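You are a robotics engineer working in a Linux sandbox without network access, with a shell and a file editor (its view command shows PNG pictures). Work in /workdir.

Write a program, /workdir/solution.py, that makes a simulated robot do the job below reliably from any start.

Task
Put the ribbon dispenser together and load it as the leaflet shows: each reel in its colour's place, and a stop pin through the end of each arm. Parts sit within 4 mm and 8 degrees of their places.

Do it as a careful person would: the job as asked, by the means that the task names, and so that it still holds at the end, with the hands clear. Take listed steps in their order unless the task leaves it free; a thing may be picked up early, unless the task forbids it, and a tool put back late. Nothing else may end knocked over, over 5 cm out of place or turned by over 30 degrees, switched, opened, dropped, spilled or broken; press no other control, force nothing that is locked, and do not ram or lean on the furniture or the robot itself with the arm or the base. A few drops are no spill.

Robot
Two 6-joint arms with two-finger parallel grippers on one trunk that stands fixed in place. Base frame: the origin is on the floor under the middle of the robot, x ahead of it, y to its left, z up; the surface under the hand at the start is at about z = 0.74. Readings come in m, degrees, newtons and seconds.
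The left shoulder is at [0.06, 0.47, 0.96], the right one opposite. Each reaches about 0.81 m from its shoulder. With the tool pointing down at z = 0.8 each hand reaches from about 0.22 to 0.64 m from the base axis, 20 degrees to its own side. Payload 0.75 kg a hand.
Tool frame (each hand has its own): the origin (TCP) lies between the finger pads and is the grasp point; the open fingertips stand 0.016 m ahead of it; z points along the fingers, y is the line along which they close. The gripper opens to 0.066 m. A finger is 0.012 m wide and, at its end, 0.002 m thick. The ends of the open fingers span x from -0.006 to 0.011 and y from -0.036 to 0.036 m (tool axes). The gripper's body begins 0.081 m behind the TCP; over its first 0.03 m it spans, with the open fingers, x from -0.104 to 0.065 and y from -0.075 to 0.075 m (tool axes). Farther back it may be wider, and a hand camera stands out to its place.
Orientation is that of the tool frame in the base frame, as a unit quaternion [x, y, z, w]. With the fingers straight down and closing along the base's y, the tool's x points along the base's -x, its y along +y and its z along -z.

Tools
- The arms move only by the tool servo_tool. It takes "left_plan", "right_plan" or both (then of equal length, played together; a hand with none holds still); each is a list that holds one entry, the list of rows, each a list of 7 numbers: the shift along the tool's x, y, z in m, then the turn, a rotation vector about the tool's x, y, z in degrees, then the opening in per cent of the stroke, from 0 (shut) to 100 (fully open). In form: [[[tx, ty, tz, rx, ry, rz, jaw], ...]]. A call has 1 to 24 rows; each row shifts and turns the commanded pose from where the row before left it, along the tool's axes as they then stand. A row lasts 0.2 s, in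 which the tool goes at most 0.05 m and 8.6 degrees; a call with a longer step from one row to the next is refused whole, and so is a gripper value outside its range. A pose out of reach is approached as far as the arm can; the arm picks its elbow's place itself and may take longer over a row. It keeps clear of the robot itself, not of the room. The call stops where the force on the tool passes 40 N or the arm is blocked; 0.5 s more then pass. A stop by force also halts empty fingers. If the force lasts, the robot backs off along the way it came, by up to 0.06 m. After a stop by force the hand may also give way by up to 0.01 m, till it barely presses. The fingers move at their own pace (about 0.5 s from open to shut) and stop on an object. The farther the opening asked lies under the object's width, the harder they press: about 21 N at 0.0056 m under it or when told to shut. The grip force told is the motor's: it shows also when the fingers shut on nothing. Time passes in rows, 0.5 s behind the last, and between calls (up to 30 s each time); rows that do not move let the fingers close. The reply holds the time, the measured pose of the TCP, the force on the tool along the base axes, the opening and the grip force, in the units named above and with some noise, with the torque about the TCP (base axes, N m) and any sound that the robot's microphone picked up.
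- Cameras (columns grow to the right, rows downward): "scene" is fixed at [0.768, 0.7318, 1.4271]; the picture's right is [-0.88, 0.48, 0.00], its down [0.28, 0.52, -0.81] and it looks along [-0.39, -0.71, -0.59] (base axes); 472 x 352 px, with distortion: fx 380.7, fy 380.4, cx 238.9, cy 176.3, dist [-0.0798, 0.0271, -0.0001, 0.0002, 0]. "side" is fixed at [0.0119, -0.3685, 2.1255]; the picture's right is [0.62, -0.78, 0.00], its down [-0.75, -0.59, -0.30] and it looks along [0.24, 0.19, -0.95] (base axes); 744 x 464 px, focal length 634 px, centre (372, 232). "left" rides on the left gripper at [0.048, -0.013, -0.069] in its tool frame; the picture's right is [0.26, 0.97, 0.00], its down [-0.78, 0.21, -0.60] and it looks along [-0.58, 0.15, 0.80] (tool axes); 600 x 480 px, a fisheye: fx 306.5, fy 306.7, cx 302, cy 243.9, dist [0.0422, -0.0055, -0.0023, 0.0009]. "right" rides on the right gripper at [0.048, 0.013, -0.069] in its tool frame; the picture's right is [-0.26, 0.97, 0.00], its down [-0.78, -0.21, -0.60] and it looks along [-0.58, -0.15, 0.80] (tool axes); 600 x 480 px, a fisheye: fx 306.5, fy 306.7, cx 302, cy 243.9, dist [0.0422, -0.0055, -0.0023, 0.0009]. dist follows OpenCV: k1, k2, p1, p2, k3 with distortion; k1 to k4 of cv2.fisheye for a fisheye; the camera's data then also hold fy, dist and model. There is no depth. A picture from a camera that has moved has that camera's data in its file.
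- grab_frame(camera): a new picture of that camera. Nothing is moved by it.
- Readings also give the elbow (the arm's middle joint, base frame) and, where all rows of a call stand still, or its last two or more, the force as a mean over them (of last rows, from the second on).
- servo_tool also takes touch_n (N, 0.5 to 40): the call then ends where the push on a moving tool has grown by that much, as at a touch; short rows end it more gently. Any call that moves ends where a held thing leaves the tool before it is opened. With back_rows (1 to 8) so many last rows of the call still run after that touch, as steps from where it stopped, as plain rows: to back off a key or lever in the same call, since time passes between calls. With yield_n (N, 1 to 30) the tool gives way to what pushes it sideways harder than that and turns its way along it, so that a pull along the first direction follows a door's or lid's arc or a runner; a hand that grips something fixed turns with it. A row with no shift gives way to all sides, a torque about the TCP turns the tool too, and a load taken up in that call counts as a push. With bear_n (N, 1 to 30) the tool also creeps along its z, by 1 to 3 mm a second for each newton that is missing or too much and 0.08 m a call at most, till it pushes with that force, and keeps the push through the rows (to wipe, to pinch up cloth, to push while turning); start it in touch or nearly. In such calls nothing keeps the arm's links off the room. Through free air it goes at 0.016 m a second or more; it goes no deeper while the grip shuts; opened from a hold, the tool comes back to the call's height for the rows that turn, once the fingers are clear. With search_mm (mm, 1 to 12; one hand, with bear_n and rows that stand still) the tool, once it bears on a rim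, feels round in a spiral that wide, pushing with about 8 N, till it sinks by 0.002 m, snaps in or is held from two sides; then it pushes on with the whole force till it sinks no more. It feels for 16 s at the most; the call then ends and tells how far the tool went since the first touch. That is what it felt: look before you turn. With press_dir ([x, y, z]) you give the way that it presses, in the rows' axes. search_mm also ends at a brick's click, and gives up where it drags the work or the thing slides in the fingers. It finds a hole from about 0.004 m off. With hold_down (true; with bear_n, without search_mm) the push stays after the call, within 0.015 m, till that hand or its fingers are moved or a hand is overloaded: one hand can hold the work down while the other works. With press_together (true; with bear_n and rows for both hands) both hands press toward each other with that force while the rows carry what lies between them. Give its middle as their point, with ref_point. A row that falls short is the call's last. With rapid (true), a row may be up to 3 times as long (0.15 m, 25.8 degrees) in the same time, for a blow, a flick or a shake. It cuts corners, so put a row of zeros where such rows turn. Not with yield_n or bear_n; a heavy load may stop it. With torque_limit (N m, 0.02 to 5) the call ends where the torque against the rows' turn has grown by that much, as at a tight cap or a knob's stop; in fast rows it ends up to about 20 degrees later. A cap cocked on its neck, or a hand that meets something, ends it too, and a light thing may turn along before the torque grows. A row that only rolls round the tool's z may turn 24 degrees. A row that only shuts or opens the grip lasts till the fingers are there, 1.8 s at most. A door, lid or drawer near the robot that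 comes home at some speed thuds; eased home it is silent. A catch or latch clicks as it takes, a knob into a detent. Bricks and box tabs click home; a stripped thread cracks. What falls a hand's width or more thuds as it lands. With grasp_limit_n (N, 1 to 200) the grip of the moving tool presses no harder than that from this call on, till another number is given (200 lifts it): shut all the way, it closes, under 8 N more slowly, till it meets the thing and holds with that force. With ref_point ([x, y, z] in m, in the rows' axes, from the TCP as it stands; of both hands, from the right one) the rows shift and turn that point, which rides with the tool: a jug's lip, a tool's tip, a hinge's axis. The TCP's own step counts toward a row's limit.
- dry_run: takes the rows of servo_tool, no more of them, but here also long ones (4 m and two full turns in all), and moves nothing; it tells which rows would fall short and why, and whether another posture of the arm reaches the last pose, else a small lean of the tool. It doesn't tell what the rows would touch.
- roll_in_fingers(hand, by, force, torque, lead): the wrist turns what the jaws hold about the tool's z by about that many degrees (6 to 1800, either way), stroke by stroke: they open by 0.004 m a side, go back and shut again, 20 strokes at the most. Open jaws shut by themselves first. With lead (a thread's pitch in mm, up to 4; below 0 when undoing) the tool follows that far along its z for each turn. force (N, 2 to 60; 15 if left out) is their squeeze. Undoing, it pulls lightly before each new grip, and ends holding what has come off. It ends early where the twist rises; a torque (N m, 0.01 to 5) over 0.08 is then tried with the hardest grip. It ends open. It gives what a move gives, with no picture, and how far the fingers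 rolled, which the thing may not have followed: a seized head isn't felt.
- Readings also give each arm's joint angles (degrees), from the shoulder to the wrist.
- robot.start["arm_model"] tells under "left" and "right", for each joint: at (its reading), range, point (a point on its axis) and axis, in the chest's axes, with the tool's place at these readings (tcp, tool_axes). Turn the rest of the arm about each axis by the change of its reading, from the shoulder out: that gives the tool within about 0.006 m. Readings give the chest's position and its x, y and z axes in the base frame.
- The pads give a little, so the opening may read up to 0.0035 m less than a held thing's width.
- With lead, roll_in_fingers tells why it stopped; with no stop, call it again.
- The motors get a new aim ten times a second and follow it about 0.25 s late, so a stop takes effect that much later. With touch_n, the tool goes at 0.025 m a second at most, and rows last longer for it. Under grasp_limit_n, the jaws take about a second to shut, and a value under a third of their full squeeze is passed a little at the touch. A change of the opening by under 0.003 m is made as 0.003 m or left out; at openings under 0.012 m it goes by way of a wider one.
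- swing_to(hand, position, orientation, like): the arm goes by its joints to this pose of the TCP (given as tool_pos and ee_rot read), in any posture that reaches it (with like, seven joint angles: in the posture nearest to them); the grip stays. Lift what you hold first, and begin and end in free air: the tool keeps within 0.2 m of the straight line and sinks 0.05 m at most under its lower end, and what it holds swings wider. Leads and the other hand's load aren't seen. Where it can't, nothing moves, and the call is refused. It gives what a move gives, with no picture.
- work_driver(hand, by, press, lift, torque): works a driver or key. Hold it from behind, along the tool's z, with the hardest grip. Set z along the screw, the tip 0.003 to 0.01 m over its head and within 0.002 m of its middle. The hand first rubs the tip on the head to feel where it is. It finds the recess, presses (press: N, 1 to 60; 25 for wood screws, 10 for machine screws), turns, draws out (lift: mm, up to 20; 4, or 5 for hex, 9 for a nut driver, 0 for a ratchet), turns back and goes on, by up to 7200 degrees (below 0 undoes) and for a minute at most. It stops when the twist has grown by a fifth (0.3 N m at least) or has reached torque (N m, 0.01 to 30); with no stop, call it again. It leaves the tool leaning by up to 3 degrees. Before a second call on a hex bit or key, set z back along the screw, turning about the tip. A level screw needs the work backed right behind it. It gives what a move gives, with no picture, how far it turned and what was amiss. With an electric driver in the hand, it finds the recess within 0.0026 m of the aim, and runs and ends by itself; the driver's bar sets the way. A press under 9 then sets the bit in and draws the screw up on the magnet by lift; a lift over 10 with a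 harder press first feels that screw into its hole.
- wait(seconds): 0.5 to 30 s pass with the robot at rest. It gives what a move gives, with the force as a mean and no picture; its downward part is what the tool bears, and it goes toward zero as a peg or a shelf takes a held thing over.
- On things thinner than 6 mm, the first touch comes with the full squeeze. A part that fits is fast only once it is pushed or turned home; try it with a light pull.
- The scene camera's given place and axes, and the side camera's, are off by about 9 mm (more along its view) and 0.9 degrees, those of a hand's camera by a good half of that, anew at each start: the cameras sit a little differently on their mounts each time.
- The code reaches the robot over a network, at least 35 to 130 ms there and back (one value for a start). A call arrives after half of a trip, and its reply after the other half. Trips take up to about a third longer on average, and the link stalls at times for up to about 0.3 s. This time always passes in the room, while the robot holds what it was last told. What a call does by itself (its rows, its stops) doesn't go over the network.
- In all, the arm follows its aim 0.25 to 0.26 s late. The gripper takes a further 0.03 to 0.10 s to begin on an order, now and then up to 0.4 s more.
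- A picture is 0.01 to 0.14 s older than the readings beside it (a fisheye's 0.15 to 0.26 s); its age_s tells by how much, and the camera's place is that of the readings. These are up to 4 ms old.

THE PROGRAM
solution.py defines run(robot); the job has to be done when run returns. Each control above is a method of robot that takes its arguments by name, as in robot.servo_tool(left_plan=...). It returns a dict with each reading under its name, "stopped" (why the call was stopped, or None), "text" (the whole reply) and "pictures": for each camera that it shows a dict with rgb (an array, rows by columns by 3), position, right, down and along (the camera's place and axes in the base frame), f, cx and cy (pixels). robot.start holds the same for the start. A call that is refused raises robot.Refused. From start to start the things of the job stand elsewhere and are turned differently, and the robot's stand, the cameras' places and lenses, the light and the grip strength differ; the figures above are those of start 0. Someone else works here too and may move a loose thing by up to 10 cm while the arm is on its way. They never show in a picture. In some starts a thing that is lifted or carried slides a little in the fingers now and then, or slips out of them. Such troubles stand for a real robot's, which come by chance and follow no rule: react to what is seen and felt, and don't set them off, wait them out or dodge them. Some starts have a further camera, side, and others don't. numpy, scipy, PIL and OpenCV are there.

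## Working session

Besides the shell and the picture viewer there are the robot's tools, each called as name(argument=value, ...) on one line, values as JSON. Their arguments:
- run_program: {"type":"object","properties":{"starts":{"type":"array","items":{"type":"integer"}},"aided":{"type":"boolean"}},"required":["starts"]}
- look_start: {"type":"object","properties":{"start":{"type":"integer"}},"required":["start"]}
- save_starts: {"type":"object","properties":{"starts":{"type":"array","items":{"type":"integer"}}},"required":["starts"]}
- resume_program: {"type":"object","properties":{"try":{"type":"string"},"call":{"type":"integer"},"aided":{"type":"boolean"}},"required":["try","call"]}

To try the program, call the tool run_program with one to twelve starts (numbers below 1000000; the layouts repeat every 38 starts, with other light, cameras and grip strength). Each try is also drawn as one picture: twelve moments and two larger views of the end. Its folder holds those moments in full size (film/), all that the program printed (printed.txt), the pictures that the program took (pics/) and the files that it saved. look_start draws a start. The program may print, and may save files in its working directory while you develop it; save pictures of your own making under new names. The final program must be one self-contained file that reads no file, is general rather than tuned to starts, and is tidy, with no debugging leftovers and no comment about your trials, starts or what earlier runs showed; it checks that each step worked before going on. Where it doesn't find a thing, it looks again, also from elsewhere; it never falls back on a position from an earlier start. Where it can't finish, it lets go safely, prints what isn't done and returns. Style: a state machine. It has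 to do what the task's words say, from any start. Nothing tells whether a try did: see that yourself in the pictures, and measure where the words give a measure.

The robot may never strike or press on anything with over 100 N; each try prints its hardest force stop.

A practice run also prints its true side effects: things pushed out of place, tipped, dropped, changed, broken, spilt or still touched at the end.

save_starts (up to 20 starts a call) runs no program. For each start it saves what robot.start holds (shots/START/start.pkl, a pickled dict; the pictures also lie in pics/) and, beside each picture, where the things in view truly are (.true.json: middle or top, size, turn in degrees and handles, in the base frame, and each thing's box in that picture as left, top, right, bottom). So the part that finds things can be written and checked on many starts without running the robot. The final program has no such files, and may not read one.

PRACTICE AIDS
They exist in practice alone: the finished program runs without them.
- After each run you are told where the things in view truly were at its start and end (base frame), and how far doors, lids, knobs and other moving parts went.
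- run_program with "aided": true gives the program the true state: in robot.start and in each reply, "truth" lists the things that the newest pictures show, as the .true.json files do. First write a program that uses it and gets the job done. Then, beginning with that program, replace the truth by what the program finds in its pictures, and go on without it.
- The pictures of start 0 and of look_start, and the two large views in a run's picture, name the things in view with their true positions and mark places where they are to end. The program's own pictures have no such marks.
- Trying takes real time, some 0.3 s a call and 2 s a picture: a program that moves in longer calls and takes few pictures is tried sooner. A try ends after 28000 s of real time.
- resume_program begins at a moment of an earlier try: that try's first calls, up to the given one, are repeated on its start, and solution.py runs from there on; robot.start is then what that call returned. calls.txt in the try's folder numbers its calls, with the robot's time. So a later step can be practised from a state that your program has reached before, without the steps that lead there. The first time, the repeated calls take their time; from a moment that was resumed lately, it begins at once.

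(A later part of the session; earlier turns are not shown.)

```bash
cd /workdir && cat src/f_motion.py; cat src/z_dev.py exp.py exp_drop.py build.py
```

```text
# ---------------------------------------------------------------- keeping clear

class Trouble(Exception):
    """A step can't be done or didn't work."""


class Refusal(Trouble):
    """The robot refused a call and did not move."""


class Room:
    """What one arm, with what it holds, has to keep clear of as things stand now."""

    def __init__(self, world, hand, width=None, ignore=(), alone=False):
        self.world, self.hand = world, hand
        held = [part for part in world.parts if part.parent is world.tool[hand]]
        self.balls = np.vstack([hand_balls(world.chain[hand].width if width is None else width)]
                               + [carry(part.pose, part.shape.balls) for part in held])
        solids = [np.array([[0, 0, 1, -TABLE]]), TRUNK] + world.fences
        for part in world.parts:
            if part not in held and part not in ignore:
                T = world.pose(part)
                solids += [np.c_[planes[:, :3] @ T[:3, :3].T, planes[:, 3] - planes[:, :3] @ T[:3, :3].T @ T[:3, 3]]
                           for planes in part.shape.solids]
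        self.planes = np.vstack(solids).astype(np.float32)
        self.starts = np.cumsum([0] + [len(planes) for planes in solids[:-1]])
        far = world.chain[OTHER[hand]]
        self.far = self.body(far.hand, far.joints, hand_balls(far.width)) + [0, 0, 10 * alone, 0]

    def body(self, hand, joints, balls):
        return np.vstack([carry(self.world.tool_at(hand, joints), balls), arm_balls(hand, joints)])

    def gap(self, joints, apart=0.025):
        """The least distance from things at these joint angles; from the other arm, what is over apart."""
        balls = self.body(self.hand, joints, self.balls)
        heights = np.c_[balls[:, :3], np.ones(len(balls))].astype(np.float32) @ self.planes.T
        things = (np.maximum.reduceat(heights, self.starts, axis=1).min(1) - balls[:, 3]).min()
        arm = (cdist(balls[:, :3], self.far[:, :3]) - balls[:, 3:] - self.far[:, 3]).min()
        return min(things, arm - apart)

    def free(self, a, b, margin):
        """Whether the straight way of the joints is clear; near its ends it may be as tight as they are."""
        length = np.abs(b - a) @ LEVERS
        ends = self.gap(a) - 0.002, self.gap(b) - 0.002
        for s in np.linspace(0, 1, int(length / 0.02) + 2)[1:-1]:
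            wanted = min(margin, ends[0] + 0.1 * s * length, ends[1] + 0.1 * (1 - s) * length)
            if self.gap(a + s * (b - a)) < wanted:
                return False
        return True

    def route(self, start, goal):
        """Joint angles to pass on the way to a goal, the goal included, with as wide a margin as can be had."""
        world, hand, random = self.world, self.hand, self.world.random
        ends = [world.tool_at(hand, q) for q in (start, goal)]
        for margin, attempts in ((0.025, 40), (0.011, 80), (0.004, 200)):
            if self.free(start, goal, margin):
                return [goal]
            for attempt in range(attempts):
                rise = min(0.03 + 0.02 * attempt, random.uniform(0.02, 0.25))
                scatter = min(0.003 * attempt, 0.08)
                vias = [shift(rise * (Z - random.uniform(0, 0.8) * T[:3, 2]) + scatter * random.standard_normal(3)) @ T
                        @ turn(3 * scatter * random.standard_normal(3)) for T in ends]
                vias = [q for q in (world.joints_for(hand, T) for T in vias) if q is not None and self.gap(q) > margin]
                for way in [[q] for q in vias] + [vias] * (len(vias) == 2):
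                    if all(self.free(a, b, margin) for a, b in zip([start] + way, way + [goal])):
                        return way + [goal]
        raise Trouble(f'there is no clear way for the {hand} arm')


# ---------------------------------------------------------------- driving the arms

LEVERS = np.array([0.6, 0.6, 0.45, 0.2, 0.22, 0.1])
STIFFNESS = np.array([43, 265, 227, 78, 37, 10.4])
RUN_UP = 0.012
SCATTER = rad([0.06, 0.08, 0.1, 0.1, 0.09, 0.12])


def wrist_radius(q):
    return UPPER_ARM[0] * np.cos(q[1]) + UPPER_ARM[2] * np.sin(q[1]) + FOREARM * np.sin(q[1] + q[2])


def sag(q):
    """How far the command of each joint lies from where the arm's weight lets it rest."""
    return rad([0.0, -2.52 * wrist_radius(q), -0.18 - 0.9 * wrist_radius(q), 0.0, 0.0, 0.0])


def play(hand, q):
    """How far the command of each joint has to lead it before its friction lets it move."""
    return rad([0.28 - 0.045 * SIDE[hand], 1.6 * wrist_radius(q), 0.48, 0.13, 0.12, 0.3])


class Arm:
    """One arm. Its joints stick: each trails its command by its play, to either side of a slowly changing lag."""

    def __init__(self, rig, hand):
        self.rig, self.world, self.hand = rig, rig.world, hand
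        self.tool, self.chain = self.world.tool[hand], self.world.chain[hand]
        self.opening, self.lag, self.way_out, self.course = STROKE, np.zeros(6), None, None
        self.relax()

    @property
    def pose(self):
        return self.world.pose(self.tool)

    @property
    def width(self):
        return self.chain.width

    def at_rest(self):
        """The command at which the joints stay where they are without straining."""
        return self.chain.joints + sag(self.chain.joints) + self.lag

    def reach(self, T):
        joints = self.world.joints_for(self.hand, T, 0.0)
        if joints is None:
            raise Trouble(f'out of reach for the {self.hand} arm')
        return joints

    def relax(self):
        """Takes in that the robot has given up its command and rests where it is."""
        self.command, self.command_known, self.strain = self.at_rest(), False, np.zeros(6)
        self.aim = forward(self.hand, self.command)

    def row(self, T):
        """The row that takes the commanded pose to T, in the round numbers that the robot works with."""
        step = twist_of(inverse(self.aim) @ T)
        way, spin = step[:3].round(4), deg(step[3:]).round(1)
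        self.aim = self.aim @ nudge(np.r_[way, rad(spin)])
        return [*way.tolist(), *spin.tolist(), round(100 * self.opening / STROKE, 1)]

    def steps(self, start, goal):
        """Joint angles from start (left out) to goal, each within a row's reach of the one before."""
        for n in itertools.count(int(np.abs(goal - start).sum() / rad(12)) + 1):
            path = np.linspace(start, goal, n + 1)
            poses = [forward(self.hand, q) for q in path]
            moves = np.array([twist_of(inverse(A) @ B) for A, B in zip(poses, poses[1:])])
            if norm(moves[:, :3], axis=1).max() < 0.035 and norm(moves[:, 3:], axis=1).max() < rad(7):
                return list(path[1:])

    def send(self, commands, **options):
        """Commands joint angles, as rows of tool steps. Gives whether all rows ran."""
        path = [self.command]
        for goal in commands:
            path += self.steps(path[-1], goal)
        for first in range(1, len(path), 24):
            aim, rows = self.aim, [self.row(forward(self.hand, q)) for q in path[first:first + 24]]
            try:
                reply = self.rig.call('servo_tool', **{self.hand + '_plan': [rows]}, **options)
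            except Refusal:
                self.aim = aim
                raise
            self.command, stopped = path[first + len(rows) - 1], reply['stopped'] or 'short' in reply['text']
            if stopped:
                self.relax()
            self.rig.check_loads()
            if stopped:
                return False
        return True

    def follow(self, path, free=True, **options):
        """Leads the joints through some angles, making up for their play. In free air the lag is learnt."""
        start = last = self.chain.joints.copy()
        lead, way, commands = self.command - self.strain - start, np.zeros(6), []
        self.strain = np.zeros(6)
        for joints in path:
            moving = np.abs(joints - last) > rad(0.02)
            way = np.where(moving, np.sign(joints - last), way)
            lead = np.where(moving, sag(joints) + self.lag + way * play(self.hand, joints), lead)
            commands.append(joints + lead)
            last = np.where(moving, joints, last)
        done = self.send(commands, **options)
        if done and free and self.command_known:
            self.lag += 0.4 * (way != 0) * (self.command - self.at_rest() - way * play(self.hand, last))
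        return done

    def glide(self, T, step=0.01, **options):
        """Moves the tool along a straight line."""
        return self.follow([self.reach(P) for P in line(self.pose, T, step)], **options)

    def bear(self, goal, force, point, **options):
        """Leads the tool to a pose in touch with something, on which a point of it then exerts a force."""
        poses = line(self.pose, goal, 0.002, rad(1))
        poses += poses[-1:] * (5 - len(poses))
        last, way, commands = self.chain.joints, np.zeros(6), []
        for k, T in enumerate(poses):
            joints, push = self.reach(T), force @ T[:3, :3]
            strain = np.r_[push, np.cross(point, push)] @ jacobian(self.hand, joints) / STIFFNESS
            way = np.clip(way + (joints - last) / rad(0.1), -1, 1)
            share = min(1.0, (k + 1) / (0.6 * len(poses)))
            lead = sag(joints) + self.lag + way * play(self.hand, joints)
            commands.append(joints + lead + share * strain + (1 - share) * self.strain)
            last = joints
        self.strain = strain
        return self.send(commands, **options)

    def anchor(self):
        """Makes the command known again by giving it as a pose in the base frame."""
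        T, s, q = forward(self.hand, self.command), SIDE[self.hand], deg(self.command).tolist()
        position, quaternion = T[:3, 3].round(4), Rotation.from_matrix(T[:3, :3]).as_quat().round(3)
        try:
            reply = self.rig.call('swing_to', hand=self.hand, position=position.tolist(), orientation=quaternion.tolist(),
                                  like=[-s * q[0], q[1], 0.0, q[2], -s * q[3], q[4], -s * q[5]])
        except Refusal:
            return
        self.aim = shift(position) @ turn(Rotation.from_quat(quaternion).as_rotvec())
        self.command_known = not reply['stopped']

    def mark_exit(self, way, further=0.0):
        """Notes the way out of the close quarters that lie ahead; it ends abreast of the tool, or further out."""
        self.way_out = way, self.pose[:3, 3] @ way + further

    def leave(self):
        """Takes the way out of close quarters, if the hand is in any."""
        if self.way_out is not None:
            (way, end), self.way_out = self.way_out, None
            poses = line(self.pose, shift(way * max(end - self.pose[:3, 3] @ way, 0)) @ self.pose, 0.006)
            path = [self.world.joints_for(self.hand, T, -rad(4)) for T in poses]
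            self.follow([joints for joints in path if joints is not None], free=False)

    def travel(self, T):
        """Takes the tool through free air to a pose, round whatever stands in the way."""
        self.leave()
        goal = self.reach(T)
        for _ in range(3):
            room = Room(self.world, self.hand)
            if room.gap(goal) < -0.002:
                raise Trouble(f'there is no room for the {self.hand} hand')
            if not self.command_known and room.gap(self.chain.joints) > 0.015:
                self.anchor()
            way = room.route(self.chain.joints, goal)
            before = ([self.chain.joints] + way)[-2]
            rest = np.abs(goal - before) @ LEVERS
            ease = [goal + (before - goal) * left / rest for left in (0.03, 0.015, 0.005) if left < rest]
            if self.follow(way[:-1] + ease + [goal]):
                if not self.command_known and room.gap(self.chain.joints) > 0.015:
                    self.anchor()
                return
        raise Trouble(f'the {self.hand} arm was stopped on its way')

    def miss(self, T, point):
        """The twist that takes a frame fixed in the tool to where it is when the tool is at T."""
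        return twist_of(inverse(self.pose @ point) @ T @ point)

    def trim(self, T, point, tolerance, free=True):
        """One small step toward T, by those joints whose own scatter does the least harm to the point."""
        J = adjoint(inverse(point)) @ jacobian(self.hand, self.chain.joints) / tolerance[:, None]
        wanted, best = self.miss(T, point) / tolerance, (np.inf, None)
        for used in itertools.product((False, True), repeat=6):
            part = J * used
            step = np.linalg.solve(part.T @ part + np.eye(6) / rad(8) ** 2, part.T @ wanted)
            cost = norm(part @ step - wanted) ** 2 + norm(part * SCATTER) ** 2
            best = min(best, (cost, step), key=lambda pair: pair[0])
        return self.follow([self.chain.joints + best[1] * k for k in (0.6, 1.0)], free)

    def settle(self, T, mm=1.0, degrees=1.5, point=np.eye(4), tries=6):
        """Trims until a frame fixed in the tool is within the tolerances, given along and about its own axes."""
        tolerance = np.sqrt(np.diag(spread(np.array(mm), np.array(degrees))))
        for _ in range(tries):
            if np.abs(self.miss(T, point) / tolerance).max() < 1:
                return True
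            self.trim(T, point, tolerance)
            if norm(self.miss(T, point)[:3]) > 0.009:
                raise Trouble(f'the {self.hand} hand is blocked')
        return np.abs(self.miss(T, point) / tolerance).max() < 1

    def run(self, start, end):
        """Drives along the course between two distances from its goal, with all play taken up in its direction."""
        goal, way = self.course
        sense = np.sign(self.reach(goal) - self.reach(shift(-RUN_UP * way) @ goal))
        commands = []
        for share in np.sin(np.linspace(0, np.pi / 2, int(4 + (end - start) / 0.005))):
            distance = start + share * (end - start)
            joints, behind = self.reach(shift(distance * way) @ goal), rad(0.5) * min(distance / RUN_UP, 0)
            commands.append(joints + sag(joints) + self.lag + sense * (play(self.hand, joints) + behind))
        if start < 0:
            commands = 2 * [commands[0] - 2 * sense * play(self.hand, commands[0])] + commands
        self.strain = np.zeros(6)
        self.send(commands)

    def line_up(self, target, way, point, mm, look):
        """Again and again brings a point of the tool to a target, which each look corrects, to within a distance
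        across a way, and yields how far short of it the point is. The target depends on the number of yields so far.

        The arm takes the same run-up each time, so that its error repeats and can be aimed off."""
        aim, hits, misses = -0.002 * way, 0, 0
        for landing in range(40):
            T = target(hits)
            self.course = shift(aim) @ T, way
            self.run(-RUN_UP, 0)
            aim = aim + max(1 / (landing + 1), 0.3) * np.clip(apply(T - self.pose, point), -0.005, 0.005)
            look()
            miss = apply(target(hits) - self.pose, point)
            log('    lined', (miss * 1000).round(2), (aim * 1000).round(2))
            if norm(np.cross(miss, way)) < mm * MM * (1 + 0.2 * misses) and abs(miss @ way) < 0.003:
                hits, misses = hits + 1, -1
                yield miss @ way
            misses += 1
            if misses > 12 or hits > 9:
                return

    def grip(self, opening, force=200):
        self.opening = float(np.clip(opening, 0, STROKE))
        self.send([self.command], grasp_limit_n=force)


class Rig:
    """The robot's controls, with every reply passed on to the estimate."""

    def __init__(self, robot, world):
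        self.robot, self.world = robot, world
        self.take(robot.start)
        self.arms = {hand: Arm(self, hand) for hand in SIDE}

    def take(self, reply):
        self.reply = reply
        for hand in SIDE:
            self.world.track(hand, read_joints(reply, hand), reply[hand + '_gripper_width'])

    def call(self, tool, **arguments):
        try:
            self.take(getattr(self.robot, tool)(**arguments))
        except self.robot.Refused as refusal:
            raise Refusal(f'the robot refused a call: {refusal}')
        return self.reply

    def slipped(self):
        """The parts that should be in a hand whose fingers have shut."""
        loads = [(self.world.load(hand), arm.width) for hand, arm in self.arms.items()]
        return [part for part, width in loads if part is not None and width < 0.4 * part.shape.girth]

    def check_loads(self):
        for part in self.slipped():
            raise Trouble(f'the {part.name} has slipped out of the fingers')

    def view(self, hand):
        """A picture from a hand's camera, taken when the arms are at rest."""
        self.call('wait', seconds=0.5)
        self.check_loads()
        picture = self.robot.grab_frame(camera=hand)['pictures'][hand]
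        chain = self.world.chain[hand]
        view = View(picture, hand, chain.joints, chain.width)
        self.world.begin(view)
        return view
import pickle,os,time,sys,glob,traceback
np.set_printoptions(suppress=True,linewidth=200,precision=2)
def sd(C): s=np.sqrt(np.abs(np.diag(C))); return np.r_[s[:3]*1000,deg(s[3:])].round(2)
def tw(t): return np.r_[t[:3]*1000,deg(t[3:])].round(2)
def tp(T): return tw(twist_of(T))
LOG=open('log.txt','w')
def log(*a): print(*a,file=LOG,flush=True)
class Counted:
    def __init__(s,r): s.r=r; s.n=0; s.start=r.start; s.Refused=r.Refused
    def __getattr__(s,k):
        f=getattr(s.r,k)
        def g(**a):
            out=f(**a); s.n+=1
            if k not in('wait','grab_frame'):
                h='left' if 'left_plan' in a or a.get('hand')=='left' else 'right'
                opt={x:y for x,y in a.items() if not x.endswith('plan') and k!='swing_to' and x!='press_dir'}
                log(f"   [{s.n}] {out['time']} {k[:5]} {h[0]} n={len(a.get(h+'_plan',[[]])[0])} {opt or ''} p={out[h+'_tool_pos']} F={out[h+'_contact_force']} w={out[h+'_gripper_width']}",
                    {x:y for x,y in out.items() if y is not None and x not in s.start and x not in('pictures','text') and 'mean force' not in x and 'allow' not in x} or '',out['stopped'] or '')
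                s.text=out['text']
            return out
        return g
DUMP=False; FITS=[]; VIEW=[None,0]
_fit=World.fit
def _fit2(self,view,part,*a,**k):
    f=_fit(self,view,part,*a,**k); f.view=view; f.name=part.name; f.screens=self.screens(view.hand,part) if DUMP else None; FITS.append(f); return f
World.fit=_fit2
def flush():
    v=VIEW[0]
    if v is not None:
        im=cv2.resize(v.rgb[...,::-1],None,fx=2,fy=2,interpolation=cv2.INTER_CUBIC); txt=[]
        for f in FITS:
            if f.view is not v or not hasattr(f,'outline'): continue
            txt.append(f'{f.name}:{f.support:.2f}/{f.evidence:.0f}/{f.surprise:.0f}')
            for p,m,c in zip(f.outline.pixels(f.pose)[0],f.met,f.outline.clear):
                cv2.circle(im,tuple(((p+0.5)*2-0.5).round().astype(int)),1,(0,255,0) if m and c else (0,0,255) if c else (255,128,0),-1)
        cv2.imwrite(f'o{VIEW[1]:04d}.jpg',im[::-1,::-1],[cv2.IMWRITE_JPEG_QUALITY,85]); log(f'  view {VIEW[1]} {v.hand[0]}',*[t for t in txt if not t.startswith('None')])
        if DUMP: pickle.dump((v.rgb,v.centre,v.focal,v.lens,v.hand,v.width,[(f.name,f.pose,f.support,f.screens.solids,f.screens.balls) for f in FITS if f.view is v and hasattr(f,'outline') and f.name]),open(f'f{VIEW[1]:04d}.pkl','wb'))
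    FITS.clear(); VIEW[0]=None
_view=Rig.view
def _view2(self,hand,*a,**k):
    flush(); v=_view(self,hand,*a,**k); VIEW[:]=[v,self.robot.n]; return v
Rig.view=_view2
_call=Rig.call
def _call2(self,*a,**k): flush(); return _call(self,*a,**k)
Rig.call=_call2
class Pk(pickle.Pickler):
    def persistent_id(s,o):
        if isinstance(o,Counted): return 'robot'
        if isinstance(o,Shape):
            for k,v in globals().items():
                if v is o: return k
        if isinstance(o,type) and globals().get(o.__name__) is o: return o.__name__
def save(job):
    job.rig.take(job.rig.robot.wait(seconds=0.5)); r=job.rig.reply
    job.rig.reply={k:v for k,v in r.items() if k!='pictures'}
    n=job.rig.robot.n
    with open(f"ck_{r['time']}_{r['left_tool_pos'][0]}_{r['right_tool_pos'][0]}_{n}.pkl",'wb') as f: Pk(f).dump(job)
    log(f"STATE {job.state} {getattr(job,'step','')} at call {n}, t={r['time']}, cpu={time.process_time():.0f}")
def load(robot):
    robot=Counted(robot); r=robot.start
    if r['time']<0.3: return Job(robot)
    key=np.array([r['time'],r['left_tool_pos'][0],r['right_tool_pos'][0]]); log('resume at',key.tolist())
    f=min(sorted(glob.glob("/workdir/runs/*/ck_*.pkl")),key=lambda f:np.abs(np.array(f.split('ck_')[1].split('_')[:3],float)-key)@[1,3000,3000]); log(f)
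    u=pickle.Unpickler(open(f,'rb')); u.persistent_load=lambda k: robot if k=='robot' else globals()[k]
    robot.n=int(f[:-4].split('_')[-1]); job=u.load()
    return job
def report(job):
    W=job.world
    log('PARTS',*[f"{p.name} {tp(W.pose(p))[:3].round(0)};" for p in W.parts]); log('offsets',[deg(W.chain[h].offsets) for h in SIDE])
def drive(job,until=(),troubles=12):
    try:
        while job.state and job.state not in until and sum(job.failures.values())<troubles:
            if job.state not in('decide','recover'): save(job)
            job.advance()
        save(job); print('undone:',job.undone())
    except Exception:
        flush(); log(traceback.format_exc()); print(traceback.format_exc().splitlines()[-1])
    flush(); report(job)
_trim=Arm.trim
def _trim2(self,T,point,*a,**k):
    m=self.miss(T,point); r=_trim(self,T,point,*a,**k); log('    trim',tw(m),'->',tw(self.miss(T,point))); return r
Arm.trim=_trim2
def run(robot):
    job=load(robot); drive(job)
def run(robot):
    job=load(robot); rnd=np.random.default_rng(int(abs(robot.start['left_tool_pos'][0])*1e4)); dropped=set()
    try:
        while job.state:
            name=STEPS[job.step][0]
            if job.state in('thread_reel','fit_pin') and name not in dropped and job.holder(job.part(name)) and name in DROP:
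                dropped.add(name); part=job.part(name); hand=job.holder(part); arm=job.arms[hand]
                try:
                    job.park(OTHER[hand])
                    for k in range(30):
                        p=job.site[:3,3]+[rnd.uniform(-0.02,0.15),SIDE[hand]*rnd.uniform(0.1,0.3),rnd.uniform(0.09,0.2)]
                        axis=unit([rnd.uniform(-.5,.5),SIDE[hand],rnd.uniform(0,1)]) if part.shape is REEL else unit([rnd.uniform(-.3,.3),rnd.uniform(-.3,.3),1])
                        T=frame(p,axis,X*SIDE[hand]*(-1 if part.shape is REEL else 1))@turn(Z*rnd.uniform(-3,3))@inverse(part.pose)
                        if job.ease(hand,T)>rad(10) and T[2,2]<-0.4 and Room(job.world,hand).gap(arm.reach(T))>0.02: break
                    arm.travel(T); log('DROP',name,tp(job.where(name))[:3])
                    arm.grip(STROKE); arm.grip(0)
                except Trouble as t:
                    log('   dropped:',t)
                    for p in job.rig.slipped(): job.lose(p)
                job.state='decide'
            if job.state=='give_up' or job.failures[job.step,'search'] or job.failures[job.step,'take_pin']+job.failures[job.step,'take_reel']>3:
                name=(job.missing() or [name])[0]; log('SKIP',name)
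                if name in('foot','upright'): break
                for h,a in job.arms.items():
                    if job.world.load(h) is not None: a.grip(STROKE); job.lose(job.world.load(h))
                job.failures.clear(); job.placed.add(name); job.visits.clear()
                job.world.discard(job.scene.named.pop(name)) if not job.scene.known(name) else None; job.state='decide'
            if job.state=='inspect': break
            if job.state not in('decide','recover'): save(job)
            job.advance()
        save(job); print('undone:',job.undone())
    except Exception:
        flush(); log(traceback.format_exc()); print(traceback.format_exc().splitlines()[-1])
    flush(); report(job)
DROP=[s[0] for s in STEPS]
import sys,glob
src=''.join(open(f).read() for f in sorted(glob.glob('/workdir/src/[a-y]_*.py')))
open('/workdir/core.py','w').write(src)
if len(sys.argv)>1:
    if sys.argv[1]=='final': open('/workdir/solution.py','w').write(src)
    else: open('/workdir/solution.py','w').write(src+'\n\n'+open('/workdir/src/z_dev.py').read()+'\n\n'+open(sys.argv[1]).read())
```

```bash
cd /workdir && sed -n 312,500p src/g_job.py
```

```text
        grid = np.mgrid[0.25:0.7:0.11, -0.48:0.5:0.16].reshape(2, -1).T + world.random.uniform(-0.03, 0.03, 2)
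        views = {hand: deque(maxlen=4) for hand in SIDE}
        for place in [start] + sorted(grid, key=lambda place: norm(place - start)):
            hand = min(SIDE, key=lambda hand: (world.load(hand) is not None, -SIDE[hand] * place[1]))
            if world.load(OTHER[hand]) is None:
                self.park(OTHER[hand])
            height = max(0.79, world.pose(part)[2, 3] + 0.03 if part and part.parent else 0)
            side = unit(Z + 0.3 * unit((SHOULDER[hand] - [*place, 0]) * [1, 1, 0]))
            T = self.vantage(hand, [[*place, height]], side, 0.26 if name in ('upright', 'foot') else 0.2)
            if T is None:
                continue
            self.arms[hand].opening = STROKE
            self.arms[hand].travel(T)
            views[hand].append(self.rig.view(hand))
            if part is not None and self.scene.refit(views[hand][-1], part):
                part.lost = False
            elif name in RIBBONS or name in PINS:
                self.scene.find_astray(views[hand][-1], name)
            self.scene.scan(views[hand][-1])
            self.scene.review(views[hand])
            if self.scene.known(name):
                return 'decide'
        self.visits[self.step, 'search'] += 4
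        raise Trouble(f'the {name} is nowhere to be seen')

    def inspect(self):
        """Sees that all pins are still home; they keep the reels in their places."""
        for side, hand in HAND_FOR.items():
            self.park(OTHER[hand])
            for k, (name, _, end, _) in enumerate(STEPS):
                if name in PINS and end == side:
                    self.step = k
                    self.placed.remove(name)
                    self.watch_socket(hand, 0.16)
                    self.look(hand, 'upright', name)
                    if not self.pin_home():
                        return 'decide'
                    self.placed.add(name)
        return 'finish'

    # ------------------------------------------------------------ the foot

    def lay_out(self):
        """Fences the leaflet off, and picks a site for the foot between the boards, where both hands reach."""
        left, right = (self.where(hand + ' board') for hand in SIDE)
        self.world.fences = [solid(box([apply(right, [0.19, 0, 0])[0], -0.6, TABLE], [0.95, 0.05, 1.07]))]
        x = (apply(left, [-0.15, -0.12, 0])[0] + apply(right, [-0.15, 0.12, 0])[0]) / 2 + 0.075
        low, high = (apply(T, [x - T[0, 3], s * 0.12, 0])[1] + s * 0.143 for T, s in ((right, 1), (left, -1)))
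        self.site = standing(x, np.clip(0.25 * (0.35 - x), low, high), FOOT_TOP, -np.pi / 2)

    def place_foot(self):
        """Slides and turns the foot on the table, with the fingertips in its slot, till the slot points at the robot."""
        foot, start = self.part('foot'), self.where('foot')
        goal = FOOT.nearest(self.site, start)
        far = norm((goal - start)[:2, 3]) > 0.015
        if not far and abs(wrap(yaw_of(goal) - yaw_of(start))) < rad(8):
            return 'take_upright'
        options = []
        for hand in SIDE:
            for lean, roll in itertools.product(rad([-10, 0, 10]), (0, np.pi)):
                hold = leaning([0, 0, -0.011], lean, 0, roll) @ shift([-0.0035, 0, -0.016])
                options.append((1 - abs(lean), hand, 0.040, hold, goal))
            away = bearing(start[:3, 3] - SHOULDER[hand]) - yaw_of(start)
            for lean, roll in itertools.product(rad([15, 22, 30, 38]), rad([0, 90, -90]) if far else ()):
                hold = leaning([0, 0, -0.008], lean, away, roll) @ shift([-0.004, 0, -0.016])
                options.append((-lean / 2, hand, 0.0, hold, standing(*goal[:3, 3], yaw_of(start))))

        def merit(bonus, hand, _, hold, end):
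            return bonus + self.ease(hand, *(raised(T @ hold, 0.03) for T in [start] + slide(start, end)))

        _, hand, opening, hold, end = choose(options, merit, 'the foot is out of reach')
        arm = self.arms[hand]
        self.park(OTHER[hand])
        arm.opening = 0.04
        arm.travel(raised(start @ hold, 0.04))
        arm.mark_exit(Z)
        self.look(hand, 'foot')
        arm.opening, start = opening, self.where('foot')
        arm.glide(raised(start @ hold, 0.018))
        arm.settle(raised(start @ hold, 0.018), mm=[1.5, 1.5, 3], degrees=3)
        arm.glide(start @ hold, step=0.004, free=False)
        self.stir()
        if arm.miss(start @ hold, np.eye(4))[2] > 0.006:
            raise Trouble('the fingers missed the slot')
        beyond = end @ turn(Z * np.clip(wrap(yaw_of(end) - yaw_of(start)), -rad(4), rad(4)))
        arm.follow([arm.reach(T @ hold) for T in slide(start, beyond)], free=False)
        reached = arm.pose @ inverse(hold)
        self.world.put(foot, None, standing(*reached[:2, 3], FOOT_TOP, yaw_of(reached)),
                       standing_doubt(FOOT, 5, 3 if opening else 8))
        arm.leave()
        arm.opening = STROKE
        arm.travel(raised(arm.pose, 0.05))
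        self.look(hand, 'foot')
        return 'place_foot'

    # ------------------------------------------------------------ the upright

    def seat(self):
        """Where the upright belongs: in the foot's slot, with its front toward the robot."""
        return FOOT.nearest(self.where('foot'), self.site)

    def seating(self, hold):
        """The poses that the left hand passes as it seats the upright in some hold."""
        seat = self.seat()
        return raised(seat @ hold, 0.06), seat @ hold, seat @ tenon_pose([0, 0, 0], *TENON_TILT) @ hold

    def seating_hold(self):
        holds = [(upright_hold(lean, roll),) for lean in rad([15, 25, 35]) for roll in (0, np.pi)]
        return choose(holds, lambda hold: self.ease('left', *self.seating(hold)), 'the slot is out of reach')[0]

    def take_upright(self):
        """Grips the plate by its top, if possible so that it can be seated in the same hold.

        A hand that has to lean across the plate tips it its way as it closes."""
        arm, upright, point = self.arms['left'], self.part('upright'), UPRIGHT_GRIP
        start, room, options = self.where('upright'), Room(self.world, 'left', STROKE, ignore=[upright], alone=True), []
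        for lean, roll in itertools.product(rad(np.arange(-20, 71, 5)), (0, np.pi)):
            hold = upright_hold(lean, roll)
            seating = self.ease('left', *self.seating(hold)) if lean < rad(46) else -np.inf
            for across in rad(np.arange(-30, 31, 5)):
                bonus = -np.interp(deg(lean), [-20, 15, 35, 70], [0.06, 0, 0.035, 0.3]) - 2 * abs(across) - 0.02 * roll
                options.append((bonus, seating, shift(point) @ turn(Y * across) @ shift(-point), hold))

        def merit(bonus, seating, tip, hold):
            grasp = start @ tip @ hold
            ease = self.ease('left', backed(grasp, 0.07), grasp, raised(grasp, 0.03))
            if ease == -np.inf or room.gap(arm.reach(grasp)) < 0.005:
                return -np.inf
            return bonus + max(min(ease, seating), ease - 1.2)

        _, _, tip, hold = choose(options, merit, 'the upright is out of reach')
        log('hold', tp(tip)[4], tp(hold))
        self.park('right')
        arm.opening = STROKE
        arm.travel(backed(start @ tip @ hold, 0.07))
        arm.mark_exit(-arm.pose[:3, 2])
        self.look('left', 'upright')
        arm.glide(self.where('upright') @ tip @ hold)
        self.look('left', 'upright')
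        arm.settle(self.where('upright') @ tip @ hold, mm=[3, 1, 3], degrees=2)
        stood = self.where('upright')
        self.close_on('left', upright, hold)
        arm.mark_exit(Z, 0.03)
        arm.leave()
        self.glance('left', 'upright')
        log('in hand', tp(hold @ upright.pose), arm.width)
        if self.hangs_loosely():
            arm.glide(raised(arm.pose, min((stood - self.where('upright'))[2, 3], 0)), step=0.004, free=False)
            self.let_go('left', stood)
            raise Trouble('the upright has slid in the fingers')
        return 'seat_upright'

    def hangs_loosely(self):
        """Whether the upright has slid so far that the fingers hold it only by its top."""
        return inverse(self.part('upright').pose)[2, 3] > UPRIGHT_GRIP[2] + 0.016

    def seat_upright(self):
        """Dips a corner of the tenon into the slot, slides it against two walls, straightens it and pushes it home.

        The plate pivots in the fingers at the least push on that corner, so the hand bears down only at the end."""
        arm, foot, upright = self.arms['left'], self.part('foot'), self.part('upright')

        def at(*place):
            return self.seat() @ tenon_pose(*place) @ inverse(upright.pose)

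        def bear(T, force):
            arm.bear(T, self.seat()[:3, :3] @ force, apply(upright.pose, TENON_CORNER))
            self.stir()

        def measure():
            """Where the tenon's corner is from that of the slot's mouth, in mm, and its forward tilt in degrees."""
            if upright in self.glance('right', 'foot', 'upright'):
                raise Trouble('the tenon does not show')
            T = inverse(self.seat()) @ self.world.pose(upright)
            log('==', ((apply(T, TENON_CORNER) - TENON_CORNER * [1, 1, 0]) / MM).round(1), tp(T)[3:].round(1), tp(self.seat())[[0, 1, 5]])
            return *(apply(T, TENON_CORNER) - TENON_CORNER * [1, 1, 0]) / MM, deg(np.arcsin(T[2, 1]))

        if any(self.world.joints_for('left', T) is None for T in self.seating(inverse(upright.pose))):
            return 'put_down'
        self.world.reframe(foot, inverse(foot.pose) @ self.seat())
        arm.travel(at([0, 0, 45]))
        unseen = self.glance('left', 'upright')
        arm.glide(at([0, 0, 18]))
        self.watch('right', apply(self.seat(), box([0.0095, -0.03, 0.001], [0.0096, 0.03, 0.015])), unit([-0.7, -0.7, 0.5]))
        if unseen:
            self.look('right', 'foot', 'upright')
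        if self.hangs_loosely():
            return 'put_down'
        arm.mark_exit(Z)
```

```bash
cd /workdir && cat src/e_finding.py
```

```text
# ---------------------------------------------------------------- finding things

# Each ribbon's red, green and blue as shares of those of the white hub beside it.
RIBBONS = {'red': (0.98, 0.16, 0.20), 'orange': (1.02, 0.51, 0.06), 'yellow': (1.05, 0.94, 0.24),
           'green': (0.16, 0.52, 0.21), 'blue': (0.20, 0.42, 0.81), 'purple': (0.53, 0.27, 0.77),
           'pink': (1.07, 0.72, 0.84), 'cream': (1.03, 1.00, 0.85), 'teal': (0.12, 0.63, 0.62),
           'brown': (0.46, 0.28, 0.14)}
# What points down, in the upright's own frame, while it stands and when it has fallen onto the end of a rod.
RESTS = [(0, 0, -1), (0.68, 0.32, -0.67), (-0.68, 0.32, -0.67), (0.52, 0, -0.85), (-0.52, 0, -0.85)]
PINS = ['first pin', 'second pin', 'third pin', 'fourth pin']


class Chart:
    """A view redrawn as the map of a level plane: rows run along x, columns along y."""
    ORIGIN, SIZE = np.array([0.14, -0.66]), np.array([0.72, 1.32])

    def __init__(self, world, view, level, step):
        self.step, camera = step, world.pose(world.camera[view.hand])
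        x, y = np.meshgrid(*(start + np.arange(0, size, step) for start, size in zip(self.ORIGIN, self.SIZE)),
                           indexing='ij')
        self.sights = apply(inverse(camera), np.dstack([x, y, np.full_like(x, level)])).astype(np.float32)
        pixels = view.project(self.sights)
        self.rgb = view.sample(view.rgb, pixels).astype(np.float32) + 1
        coarse = self.sights[::3, ::3]
        hidden = world.screens(view.hand, parts=False).hide(coarse.reshape(-1, 3)).reshape(coarse.shape[:2])
        self.seen = view.inside(pixels) & ~hidden.repeat(3, 0).repeat(3, 1)[:x.shape[0], :x.shape[1]]
        self.seen &= np.hypot(x - camera[0, 3], y - camera[1, 3]) < 1.4 * (camera[2, 3] - level)

    def mean(self, image, inner, outer):
        """The mean of an image over a ring about each place."""
        n = int(outer / self.step)
        r = np.hypot(*np.mgrid[-n:n + 1, -n:n + 1]) * self.step
        mask = ((r >= inner) & (r <= outer)).astype(np.float32)
        return cv2.filter2D(image.astype(np.float32), -1, mask / mask.sum())

    def peaks(self, score, least, apart):
        """The cells where a score is over least and the highest within a distance, best first."""
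        top = (score > least) & (score == ndimage.maximum_filter(score, int(2 * apart / self.step) + 1))
        return [tuple(cell) for cell in np.argwhere(top)[np.argsort(-score[top])]]


def spot_reels(world, view):
    """Lines of sight to white hubs with a dark bore."""
    chart = Chart(world, view, BOARD_TOP + REEL_WIDTH, 0.002)
    white = chart.rgb.min(2)
    hub, square, bright, seen = (chart.mean(image, 0.007, 0.011)
                                 for image in (white, white ** 2, chart.rgb.max(2), chart.seen))
    score = 1 - (chart.mean(white, 0, 0.003) + 2 * np.sqrt(np.abs(square - hub ** 2)) + bright - hub) / hub
    return [chart.sights[cell] for cell in chart.peaks(score * (seen > 0.99), 0.05, 0.02)[:14]]


def spot_pins(world, view):
    """Lines of sight to small red spots."""
    chart = Chart(world, view, BOARD_TOP + PIN_HEAD / 2, 0.002)
    red = (chart.rgb[..., 0] > 2 * chart.rgb[..., 1:].max(2)) & (chart.rgb[..., 0] > 40)
    score = chart.mean(red, 0, 0.008) - 3 * chart.mean(red, 0.018, 0.03)
    return [chart.sights[cell] for cell in chart.peaks(score * (chart.mean(chart.seen, 0, 0.03) > 0.8), 0.25, 0.02)[:10]]


def spot_ribbon(world, view, colour):
    """Lines of sight to patches of a ribbon's colour that are about as large as a reel."""
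    chart = Chart(world, view, BOARD_TOP + REEL_RADIUS, 0.003)
    like = chart.seen / (1 + (np.arccos(np.clip(unit(chart.rgb) @ unit(colour), 0, 1)) / rad(8)) ** 2)
    score = chart.mean(like, 0, 0.028) - chart.mean(like, 0.036, 0.048) / (chart.mean(chart.seen, 0.036, 0.048) + 0.01)
    return [chart.sights[cell] for cell in chart.peaks(score, 0.08, 0.04)]


def brownness(red, green, blue):
    return np.where((red - green > 0.24) & (red - green < 0.6) & (red - blue > 0.5), 1, -0.6)


def blueness(red, green, blue):
    return np.clip((blue - red + 0.06) / 0.12, -1, 1)


def spot_slabs(world, views, whites, shape, level, vote):
    """The poses in which a slab's outline best parts the votes of several views for its colour from those against."""
    votes, count = 0.0, 0.01
    for view in views:
        world.begin(view)
        chart = Chart(world, view, level, 0.005)
        shades = np.log(chart.rgb / whites.get(view.hand, 255)).transpose(2, 0, 1)
        seen = chart.seen & (shades.max(0) > -1.5)
        votes, count = votes + seen * vote(*shades), count + seen
    grid = np.dstack([*np.mgrid[-45:46, -45:46] * chart.step, np.zeros((91, 91))])
    yaws, scores = rad(np.arange(-90, 90, 2)), []
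    for yaw in yaws:
        beyond = (np.abs(apply(turn(-Z * yaw), grid)[..., :2]) - shape.half).max(2)
        inside, around = beyond < 0, (beyond >= 0) & (beyond < 0.025)
        stencil = (0.65 * inside / inside.sum() - 0.35 * around / around.sum()).astype(np.float32)
        scores.append(cv2.filter2D((votes / count).astype(np.float32), -1, stencil, borderType=cv2.BORDER_CONSTANT))
    scores = np.array(scores)
    return [standing(*(chart.ORIGIN + chart.step * np.array([i, j])), level, yaws[scores[:, i, j].argmax()])
            for i, j in chart.peaks(scores.max(0), 0.3, 0.15)]


def spot_upright(world, views, white, down, levels):
    """Likely poses of the upright with a given side down, from its edges in several views at once.

    levels gives, for places on the table, the heights that it may rest at there."""
    rest = inverse(frame(0.045 * Z, -np.array(down), Y))
    rest = shift(-apply(rest, UPRIGHT.corners)[:, 2].min() * Z) @ rest
    flank = ROD_RADIUS * unit(np.cross(down, X))
    lines = [straight([-0.9 * end, y, z] + s * flank, [0.9 * end, y, z] + s * flank, 6, Z, Z)
             for y, z, _, end in RODS.values() for s in (1, -1)]
    for x in (-PLATE_HALF, PLATE_HALF):
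        lines += [straight([x, -0.058, 0.0645], [x, 0.032, 0.1075], 5, Z, Z),
                  straight([x, 0.072, 0.02], [x, 0.072, 0.09], 3, Z, Z),
                  straight([x, -0.072, 0.01], [x, -0.072, 0.04], 2, Z, Z)]
    samples = np.float32(apply(rest, np.vstack(lines)[:, :3]))
    ways, sheets = np.float32(np.vstack(lines)[:, 3:6] @ rest[:3, :3].T), []
    for view in views:
        red, green, blue = np.log((cv2.blur(view.rgb, (3, 3)) + 1.0) / white).transpose(2, 0, 1)
        wood = ((red - blue > 0.2) & (red - green < 0.3) & (red > -1.3)).astype(np.uint8)
        shown = cv2.erode((red > -1.3).astype(np.uint8), np.ones((9, 9))) * view.inside(np.indices(view.size).T)
        back = inverse(world.tool_at(view.hand, view.joints) @ world.camera[view.hand].pose).astype(np.float32)
        sheets.append((view, back, shown, shown * cv2.dilate(wood, np.ones((5, 5)))))

    def merit(places, blur):
        turns = Rotation.from_euler('xyz', places[:, 3:]).as_matrix().astype(np.float32).transpose(0, 2, 1)
        points, tangents, total, count = samples @ turns + np.float32(places[:, None, :3]), ways @ turns, 0.0, 30.0
        for view, back, shown, gate in sheets:
            direction, v, u = view.cells(apply(back, points), tangents @ back[:3, :3].T)
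            total += (view.ridge_maps(UPRIGHT, blur)[direction, v, u] * gate[v, u]).sum(1)
            count += shown[v, u].sum(1)
        return total / count

    places = np.array([[*place, 0, 0, yaw] for place in levels for yaw in rad(np.arange(0, 360, 10))])
    scatter = np.repeat([MM, rad(0.8)], 3) * ([1, 1, 0, 0, 0, 1] if down[0] == 0 else 1)
    for blur, step, kept in ((5, 4, 1500), (3, 2, 300), (2, 1, 60), (1, 0, 60)):
        merits = np.concatenate([merit(batch, blur) for batch in np.array_split(places, len(places) // 4000 + 1)])
        best = places[np.argsort(-merits)[:kept]]
        places = np.repeat(best, 25, 0) + step * scatter * world.random.standard_normal((25 * kept, 6))
    distinct = []
    for place in best:
        if all(norm((place - other) * [1, 1, 0, 0, 0, 0.1]) > 0.02 for other in distinct):
            distinct.append(place)
    return [shift(place[:3]) @ turn(Rotation.from_euler('xyz', place[3:]).as_rotvec()) @ rest for place in distinct[:3]]


def reel_shades(view, T, screens):
    """The colours of the ribbon and the hub of a reel at T, or None if too little of its face shows."""
    face, shades = -np.sign(T[:3, 2] @ T[:3, 3]) * REEL_WIDTH / 2 * Z, []
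    for radius in (0.022, 0.011):
        points = apply(T, face + radius * spokes(Z, 24))
        pixels = view.project(points)
        pixels = pixels[view.inside(pixels) & ~screens.hide(points)]
        if len(pixels) < 14:
            return None
        shades.append(np.median(view.sample(view.rgb, pixels[None])[0], axis=0) + 1)
    return shades


def ribbon_name(ribbon, hub):
    misses = {name: norm(ribbon / hub - shares) for name, shares in RIBBONS.items()}
    name = min(misses, key=misses.get)
    return name if misses[name] < 0.2 else None


class Scene:
    """The parts of the job: finds them in views and follows them from view to view."""

    def __init__(self, world):
        self.world, self.named, self.white, self.outcome = world, {}, {}, {}

    def known(self, name):
        return name in self.named and not self.named[name].lost

    def slab_under(self, point):
        """The foot or the board that lies at a place, or None."""
        return next((part for part in self.world.parts if isinstance(part.shape, Slab) and not part.lost
                     and (np.abs(apply(inverse(self.world.pose(part)), point)[:2]) < part.shape.half).all()), None)

    def ground(self, point):
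        slab = self.slab_under(point)
        return TABLE if slab is None else self.world.pose(slab)[2, 3]

    def meet(self, view, sight, level):
        """Where a line of sight meets a level."""
        camera = self.world.pose(self.world.camera[view.hand])
        way = camera[:3, :3] @ sight
        return camera[:3, 3] + way * (level - camera[2, 3]) / way[2]

    def candidate(self, view, shape, pose, doubt, prior=None):
        """The fit to a view of a part that may be at about this pose; without a prior, it is flat on the ground."""
        prior = standing_doubt(shape, 30, 15) if prior is None else prior
        part = self.world.add(None, None, pose, prior, shape)
        fit = self.world.fit(view, part, doubt=doubt)
        fit.origin = shape, pose, prior
        self.world.discard(part)
        return fit

    def enrol(self, view, name, fit):
        """Takes a candidate for the known part of its name or, if that can't be there, as its new place."""
        world, part, (shape, pose, prior) = self.world, self.named.get(name), fit.origin
        if part is None:
            part = self.named[name] = world.add(name, None, pose, prior, shape)
        elif not part.lost and (part.parent is not None or world.accept(world.fit(view, part, guess=fit.pose))):
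            self.outcome[part] = True
            return
        world.put(part, None, pose if shape.round else shape.nearest(pose, part.pose), prior)
        self.outcome[part] = world.accept(world.fit(view, part, guess=fit.pose), 0.4)
        part.lost = not self.outcome[part]

    def explained(self, point, shape, distance):
        """Whether a part of this shape that was just seen lies near a point."""
        return any(part.shape is shape and self.outcome.get(part) and norm(self.world.pose(part)[:2, 3] - point[:2]) < distance
                   for part in self.world.parts)

    def vacant(self, point):
        """Whether a point is clear of the known reels and pins, and of the leaflet with its pictures of them."""
        fenced = any((planes @ [*point, 1]).max() < 0 for planes in self.world.fences)
        return not fenced and all(norm(self.world.pose(part)[:3, 3] - point) > part.shape.radius + 0.005
                                  for part in self.world.parts if part.shape.round and not part.lost)

    def name_reel(self, view, T):
        """The name of a reel at T in the camera's frame, if it has one, and the colour of its hub."""
        shades = reel_shades(view, T, self.world.screens(view.hand, parts=False))
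        return (ribbon_name(*shades), shades[1]) if shades else (None, None)

    def find_reels(self, view):
        """Fits a flat reel to each hub."""
        for sight in spot_reels(self.world, view):
            point = self.meet(view, sight, BOARD_TOP + REEL_WIDTH)
            ground = self.ground(point) if all(self.known(hand + ' board') for hand in SIDE) else BOARD_TOP
            pose = shift(self.meet(view, sight, ground + REEL_WIDTH) - REEL_WIDTH / 2 * Z)
            name, _ = self.name_reel(view, inverse(self.world.pose(self.world.camera[view.hand])) @ pose)
            if name is None or self.explained(point, REEL, 0.03):
                continue
            fit = self.candidate(view, REEL, pose, spread([2, 2, 1], 0.3))
            if fit.support > 0.66 and fit.evidence >= 12:
                name, white = self.name_reel(view, fit.pose)
                if name is not None:
                    self.white[view.hand] = white
                    self.enrol(view, name, fit)

    def find_astray(self, view, name):
        """Looks for a reel or a pin where its colour shows: flat, leaning from an edge or lying on its side."""
        if name in PINS:
            shape, sights, middle = PIN, spot_pins(self.world, view), PIN_HEAD / 2
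            stances = [(90, yaw) for yaw in range(0, 360, 20)]
            doubt, prior = spread([0.5, 1.7, 1.7], [6, 1, 0.1]), spread([0.5, 20, 20], [15, 1, 0.1])
        else:
            colour = self.white.get(view.hand, 1) * np.array(RIBBONS[name])
            shape, sights, middle = REEL, spot_ribbon(self.world, view, colour), 0.0
            stances = [(tilt, yaw) for tilt, end, step in ((0, 1, 1), (22, 360, 45), (44, 360, 30), (67, 360, 24), (90, 180, 20))
                       for yaw in range(0, end, step)]
            doubt, prior = spread(4, [7, 7, 0.1]), spread(15, [15, 15, 0.1])
        trials = []
        for sight in [sight for sight in sights if self.vacant(self.meet(view, sight, BOARD_TOP + shape.girth / 2))][:3]:
            grounds = {self.ground(self.meet(view, sight, level + shape.girth / 2)) for level in (TABLE, FOOT_TOP)}
            for ground, (tilt, yaw) in itertools.product(grounds, rad(stances)):
                point = self.meet(view, sight, ground + shape.girth / 2 * np.sin(tilt) + REEL_WIDTH / 2 * np.cos(tilt))
                pose = standing(*point, yaw) @ turn(Y * tilt) @ shift(-middle * Z)
                fit = self.candidate(view, shape, pose, doubt, prior if tilt else None)
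                if fit.evidence >= 12 and fit.support > 0.72 and fit.surprise < 12:
                    trials.append((fit.support + 0.1 * (tilt == 0), fit))
        log('astray', name, len(sights), sorted((round(float(m), 2) for m, _ in trials), reverse=True)[:6])
        if trials:
            self.enrol(view, name, max(trials, key=lambda trial: trial[0])[1])

    def find_foot(self, views):
        """Fits the foot, either way round, to each view where its colour shows, and takes the best fit."""
        world, trials = self.world, []
        for pose in spot_slabs(world, views, self.white, FOOT, FOOT_TOP, brownness)[:2]:
            for view, yaw in itertools.product(views, (0, np.pi / 2)):
                world.begin(view)
                doubt = spread([8, 8, 1], [0.3, 0.3, 3])
                trials.append((view, self.candidate(view, FOOT, pose @ turn(Z * yaw), doubt)))
        trials = [(view, fit) for view, fit in trials if fit.support > 0.75 and fit.evidence > 11]
        if trials:
            best, fit = max(trials, key=lambda trial: (trial[1].support - 0.6) * trial[1].evidence)
            world.begin(best)
            self.enrol(best, 'foot', fit)
            for view in views:
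                if view is not best and self.known('foot'):
                    world.begin(view)
                    world.observe(view, self.named['foot'], 0.72)

    def find_boards(self, views):
        for pose in spot_slabs(self.world, views, self.white, BOARD, BOARD_TOP, blueness):
            name = 'left board' if pose[1, 3] > 0 else 'right board'
            if name not in self.named:
                self.named[name] = self.world.add(name, None, pose, spread(3, 1), BOARD)

    def find_pins(self, view):
        """Looks for the pins that are missing; they stand in the right board."""
        if all(map(self.known, PINS)) or not self.known('right board'):
            return
        for sight in spot_pins(self.world, view):
            point = self.meet(view, sight, BOARD_TOP + PIN_HEAD / 2) - PIN_HEAD / 2 * Z
            names = [name for name in PINS if not self.known(name)]
            if names and self.vacant(point) and self.slab_under(point) is self.named['right board']:
                fit = self.candidate(view, PIN, shift(point), spread([2, 2, 1], 0.3))
                if fit.support > 0.45 and fit.evidence >= 10:
                    self.enrol(view, names[0], fit)

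    def try_upright(self, views, pose, prior):
        """Adds an upright at a pose and fits it to some views. Gives it, and how much the views speak for it."""
        part, merit = self.world.add('upright', None, pose, prior, UPRIGHT), 0.0
        for view in views:
            self.world.begin(view)
            fit = self.world.fit(view, part)
            merit += (fit.support - 0.5 - 0.2 * (self.world.accept(fit) is False)) * fit.evidence
        return part, merit

    def find_upright(self, views):
        """Looks for the upright in several views of one camera: standing on its tenon, else fallen to either side."""
        world, white = self.world, self.white.get(views[0].hand)
        cameras = [(world.tool_at(view.hand, view.joints) @ world.camera[view.hand].pose)[:2, 3] for view in views]
        grid = np.mgrid[0.25:0.8:0.012, -0.05:0.58:0.012].reshape(2, -1).T
        grid = grid[cdist(grid, cameras).min(1) < 0.32]
        grounds = np.array([self.ground([x, y, 0]) for x, y in grid])
        trials = []
        for down in RESTS if white is not None and len(grid) else ():
            stands = down[0] == 0
            levels = np.c_[grid, grounds]
            if stands:
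                levels = np.vstack([levels, levels[grounds > TABLE] - SLOT_DEPTH * Z])
            for pose in spot_upright(world, views, white, down, levels):
                prior = standing_doubt(UPRIGHT, 3, 2) if stands else spread(3, 3)
                part, merit = copy.deepcopy(self).try_upright(views, pose, prior)
                trials.append((merit, pose, prior))
                log('upright?', down, tp(pose), round(merit, 1))
            if max(merit for merit, _, _ in trials) > 20:
                break
        merit, pose, prior = max(trials, key=lambda trial: trial[0], default=(0, None, None))
        if merit > 10:
            if 'upright' in self.named:
                world.discard(self.named['upright'])
            self.named['upright'], _ = self.try_upright(views, pose, prior)

    def follow(self, view):
        """Fits the parts near the camera whose places are sure enough not to be mixed up, the foot first."""
        world, camera = self.world, self.world.camera[view.hand]
        distances = {part: norm(world.pose(part, camera)[:3, 3]) for part in world.parts}
        for part in sorted(distances, key=lambda part: (part.shape is not FOOT, distances[part])):
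            if (not part.lost and part.shape is not BOARD and self.outcome.get(part) is None
                    and distances[part] < (0.3 if part.shape is PIN else 0.5)
                    and np.trace(world.doubt(part, camera)[:3, :3]) < 0.011 ** 2):
                self.outcome[part] = world.observe(view, part, 0.72)

    def lock_on(self, view, part):
        """Observes a part that may have slid on the table or in the fingers; the farther, the better it has to fit."""
        world, best = self.world, None
        for mm, degrees, cost in ((0.1, 0.1, 0), (1.5, 1.5, 0.1), (5, 5, 0.18), (13, 12, 0.24)):
            slip = sliding(part.pose, part.shape, mm, degrees)
            if part.parent is not None:
                into = adjoint(inverse(part.pose))
                slip = into @ spread(mm * np.array([1, 0.15, 1]), degrees * np.array([0.25, 1, 0.25])) @ into.T
            world.loosen(part, slip)
            fit = world.fit(view, part)
            world.loosen(part, -slip)
            trust = (fit.support * fit.evidence + 0.55) / (fit.evidence + 1)
            merit = trust * (fit.surprise < 20) * (fit.evidence >= 6 or cost == 0) - cost
            if best is None or merit > best[0]:
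                best = merit, fit, slip
            if best[0] > 0.8 - cost:
                break
        merit, fit, slip = best
        if part.parent is None and merit < 0.5:
            return False
        world.loosen(part, slip)
        return world.accept(fit, expected=part.parent is not None)

    def refit(self, view, part):
        """Fits a part that is needed now. Gives whether it was seen; the foot vouches for the upright in it."""
        world, parent = self.world, part.parent
        if parent not in world.parts:
            self.outcome[part] = self.lock_on(view, part)
            return bool(self.outcome[part])
        vouched = parent.shape is FOOT and (self.outcome.get(parent) or self.refit(view, parent)) and not part.lost
        self.outcome[part] = world.observe(view, part, 0.72 if part.lost else 0.55, parent.shape is UPRIGHT) or None
        return bool(vouched or self.outcome[part])

    def scan(self, view):
        """Follows what is known in a view, and looks for what is new or has been moved."""
        self.outcome = {}
        self.follow(view)
        self.find_reels(view)
        self.find_pins(view)

    def review(self, views):
        """Looks in several views at once for the large parts that are missing, then for pins."""
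        if not self.known('foot'):
            self.find_foot(views)
        if not all(self.known(hand + ' board') for hand in SIDE):
            self.find_boards(views)
        own = [view for view in views if view.hand == views[0].hand]
        if not self.known('upright') and self.known('left board') and len(own) > 2:
            self.find_upright(own)
        for view in views:
            self.world.begin(view)
            self.find_pins(view)
```

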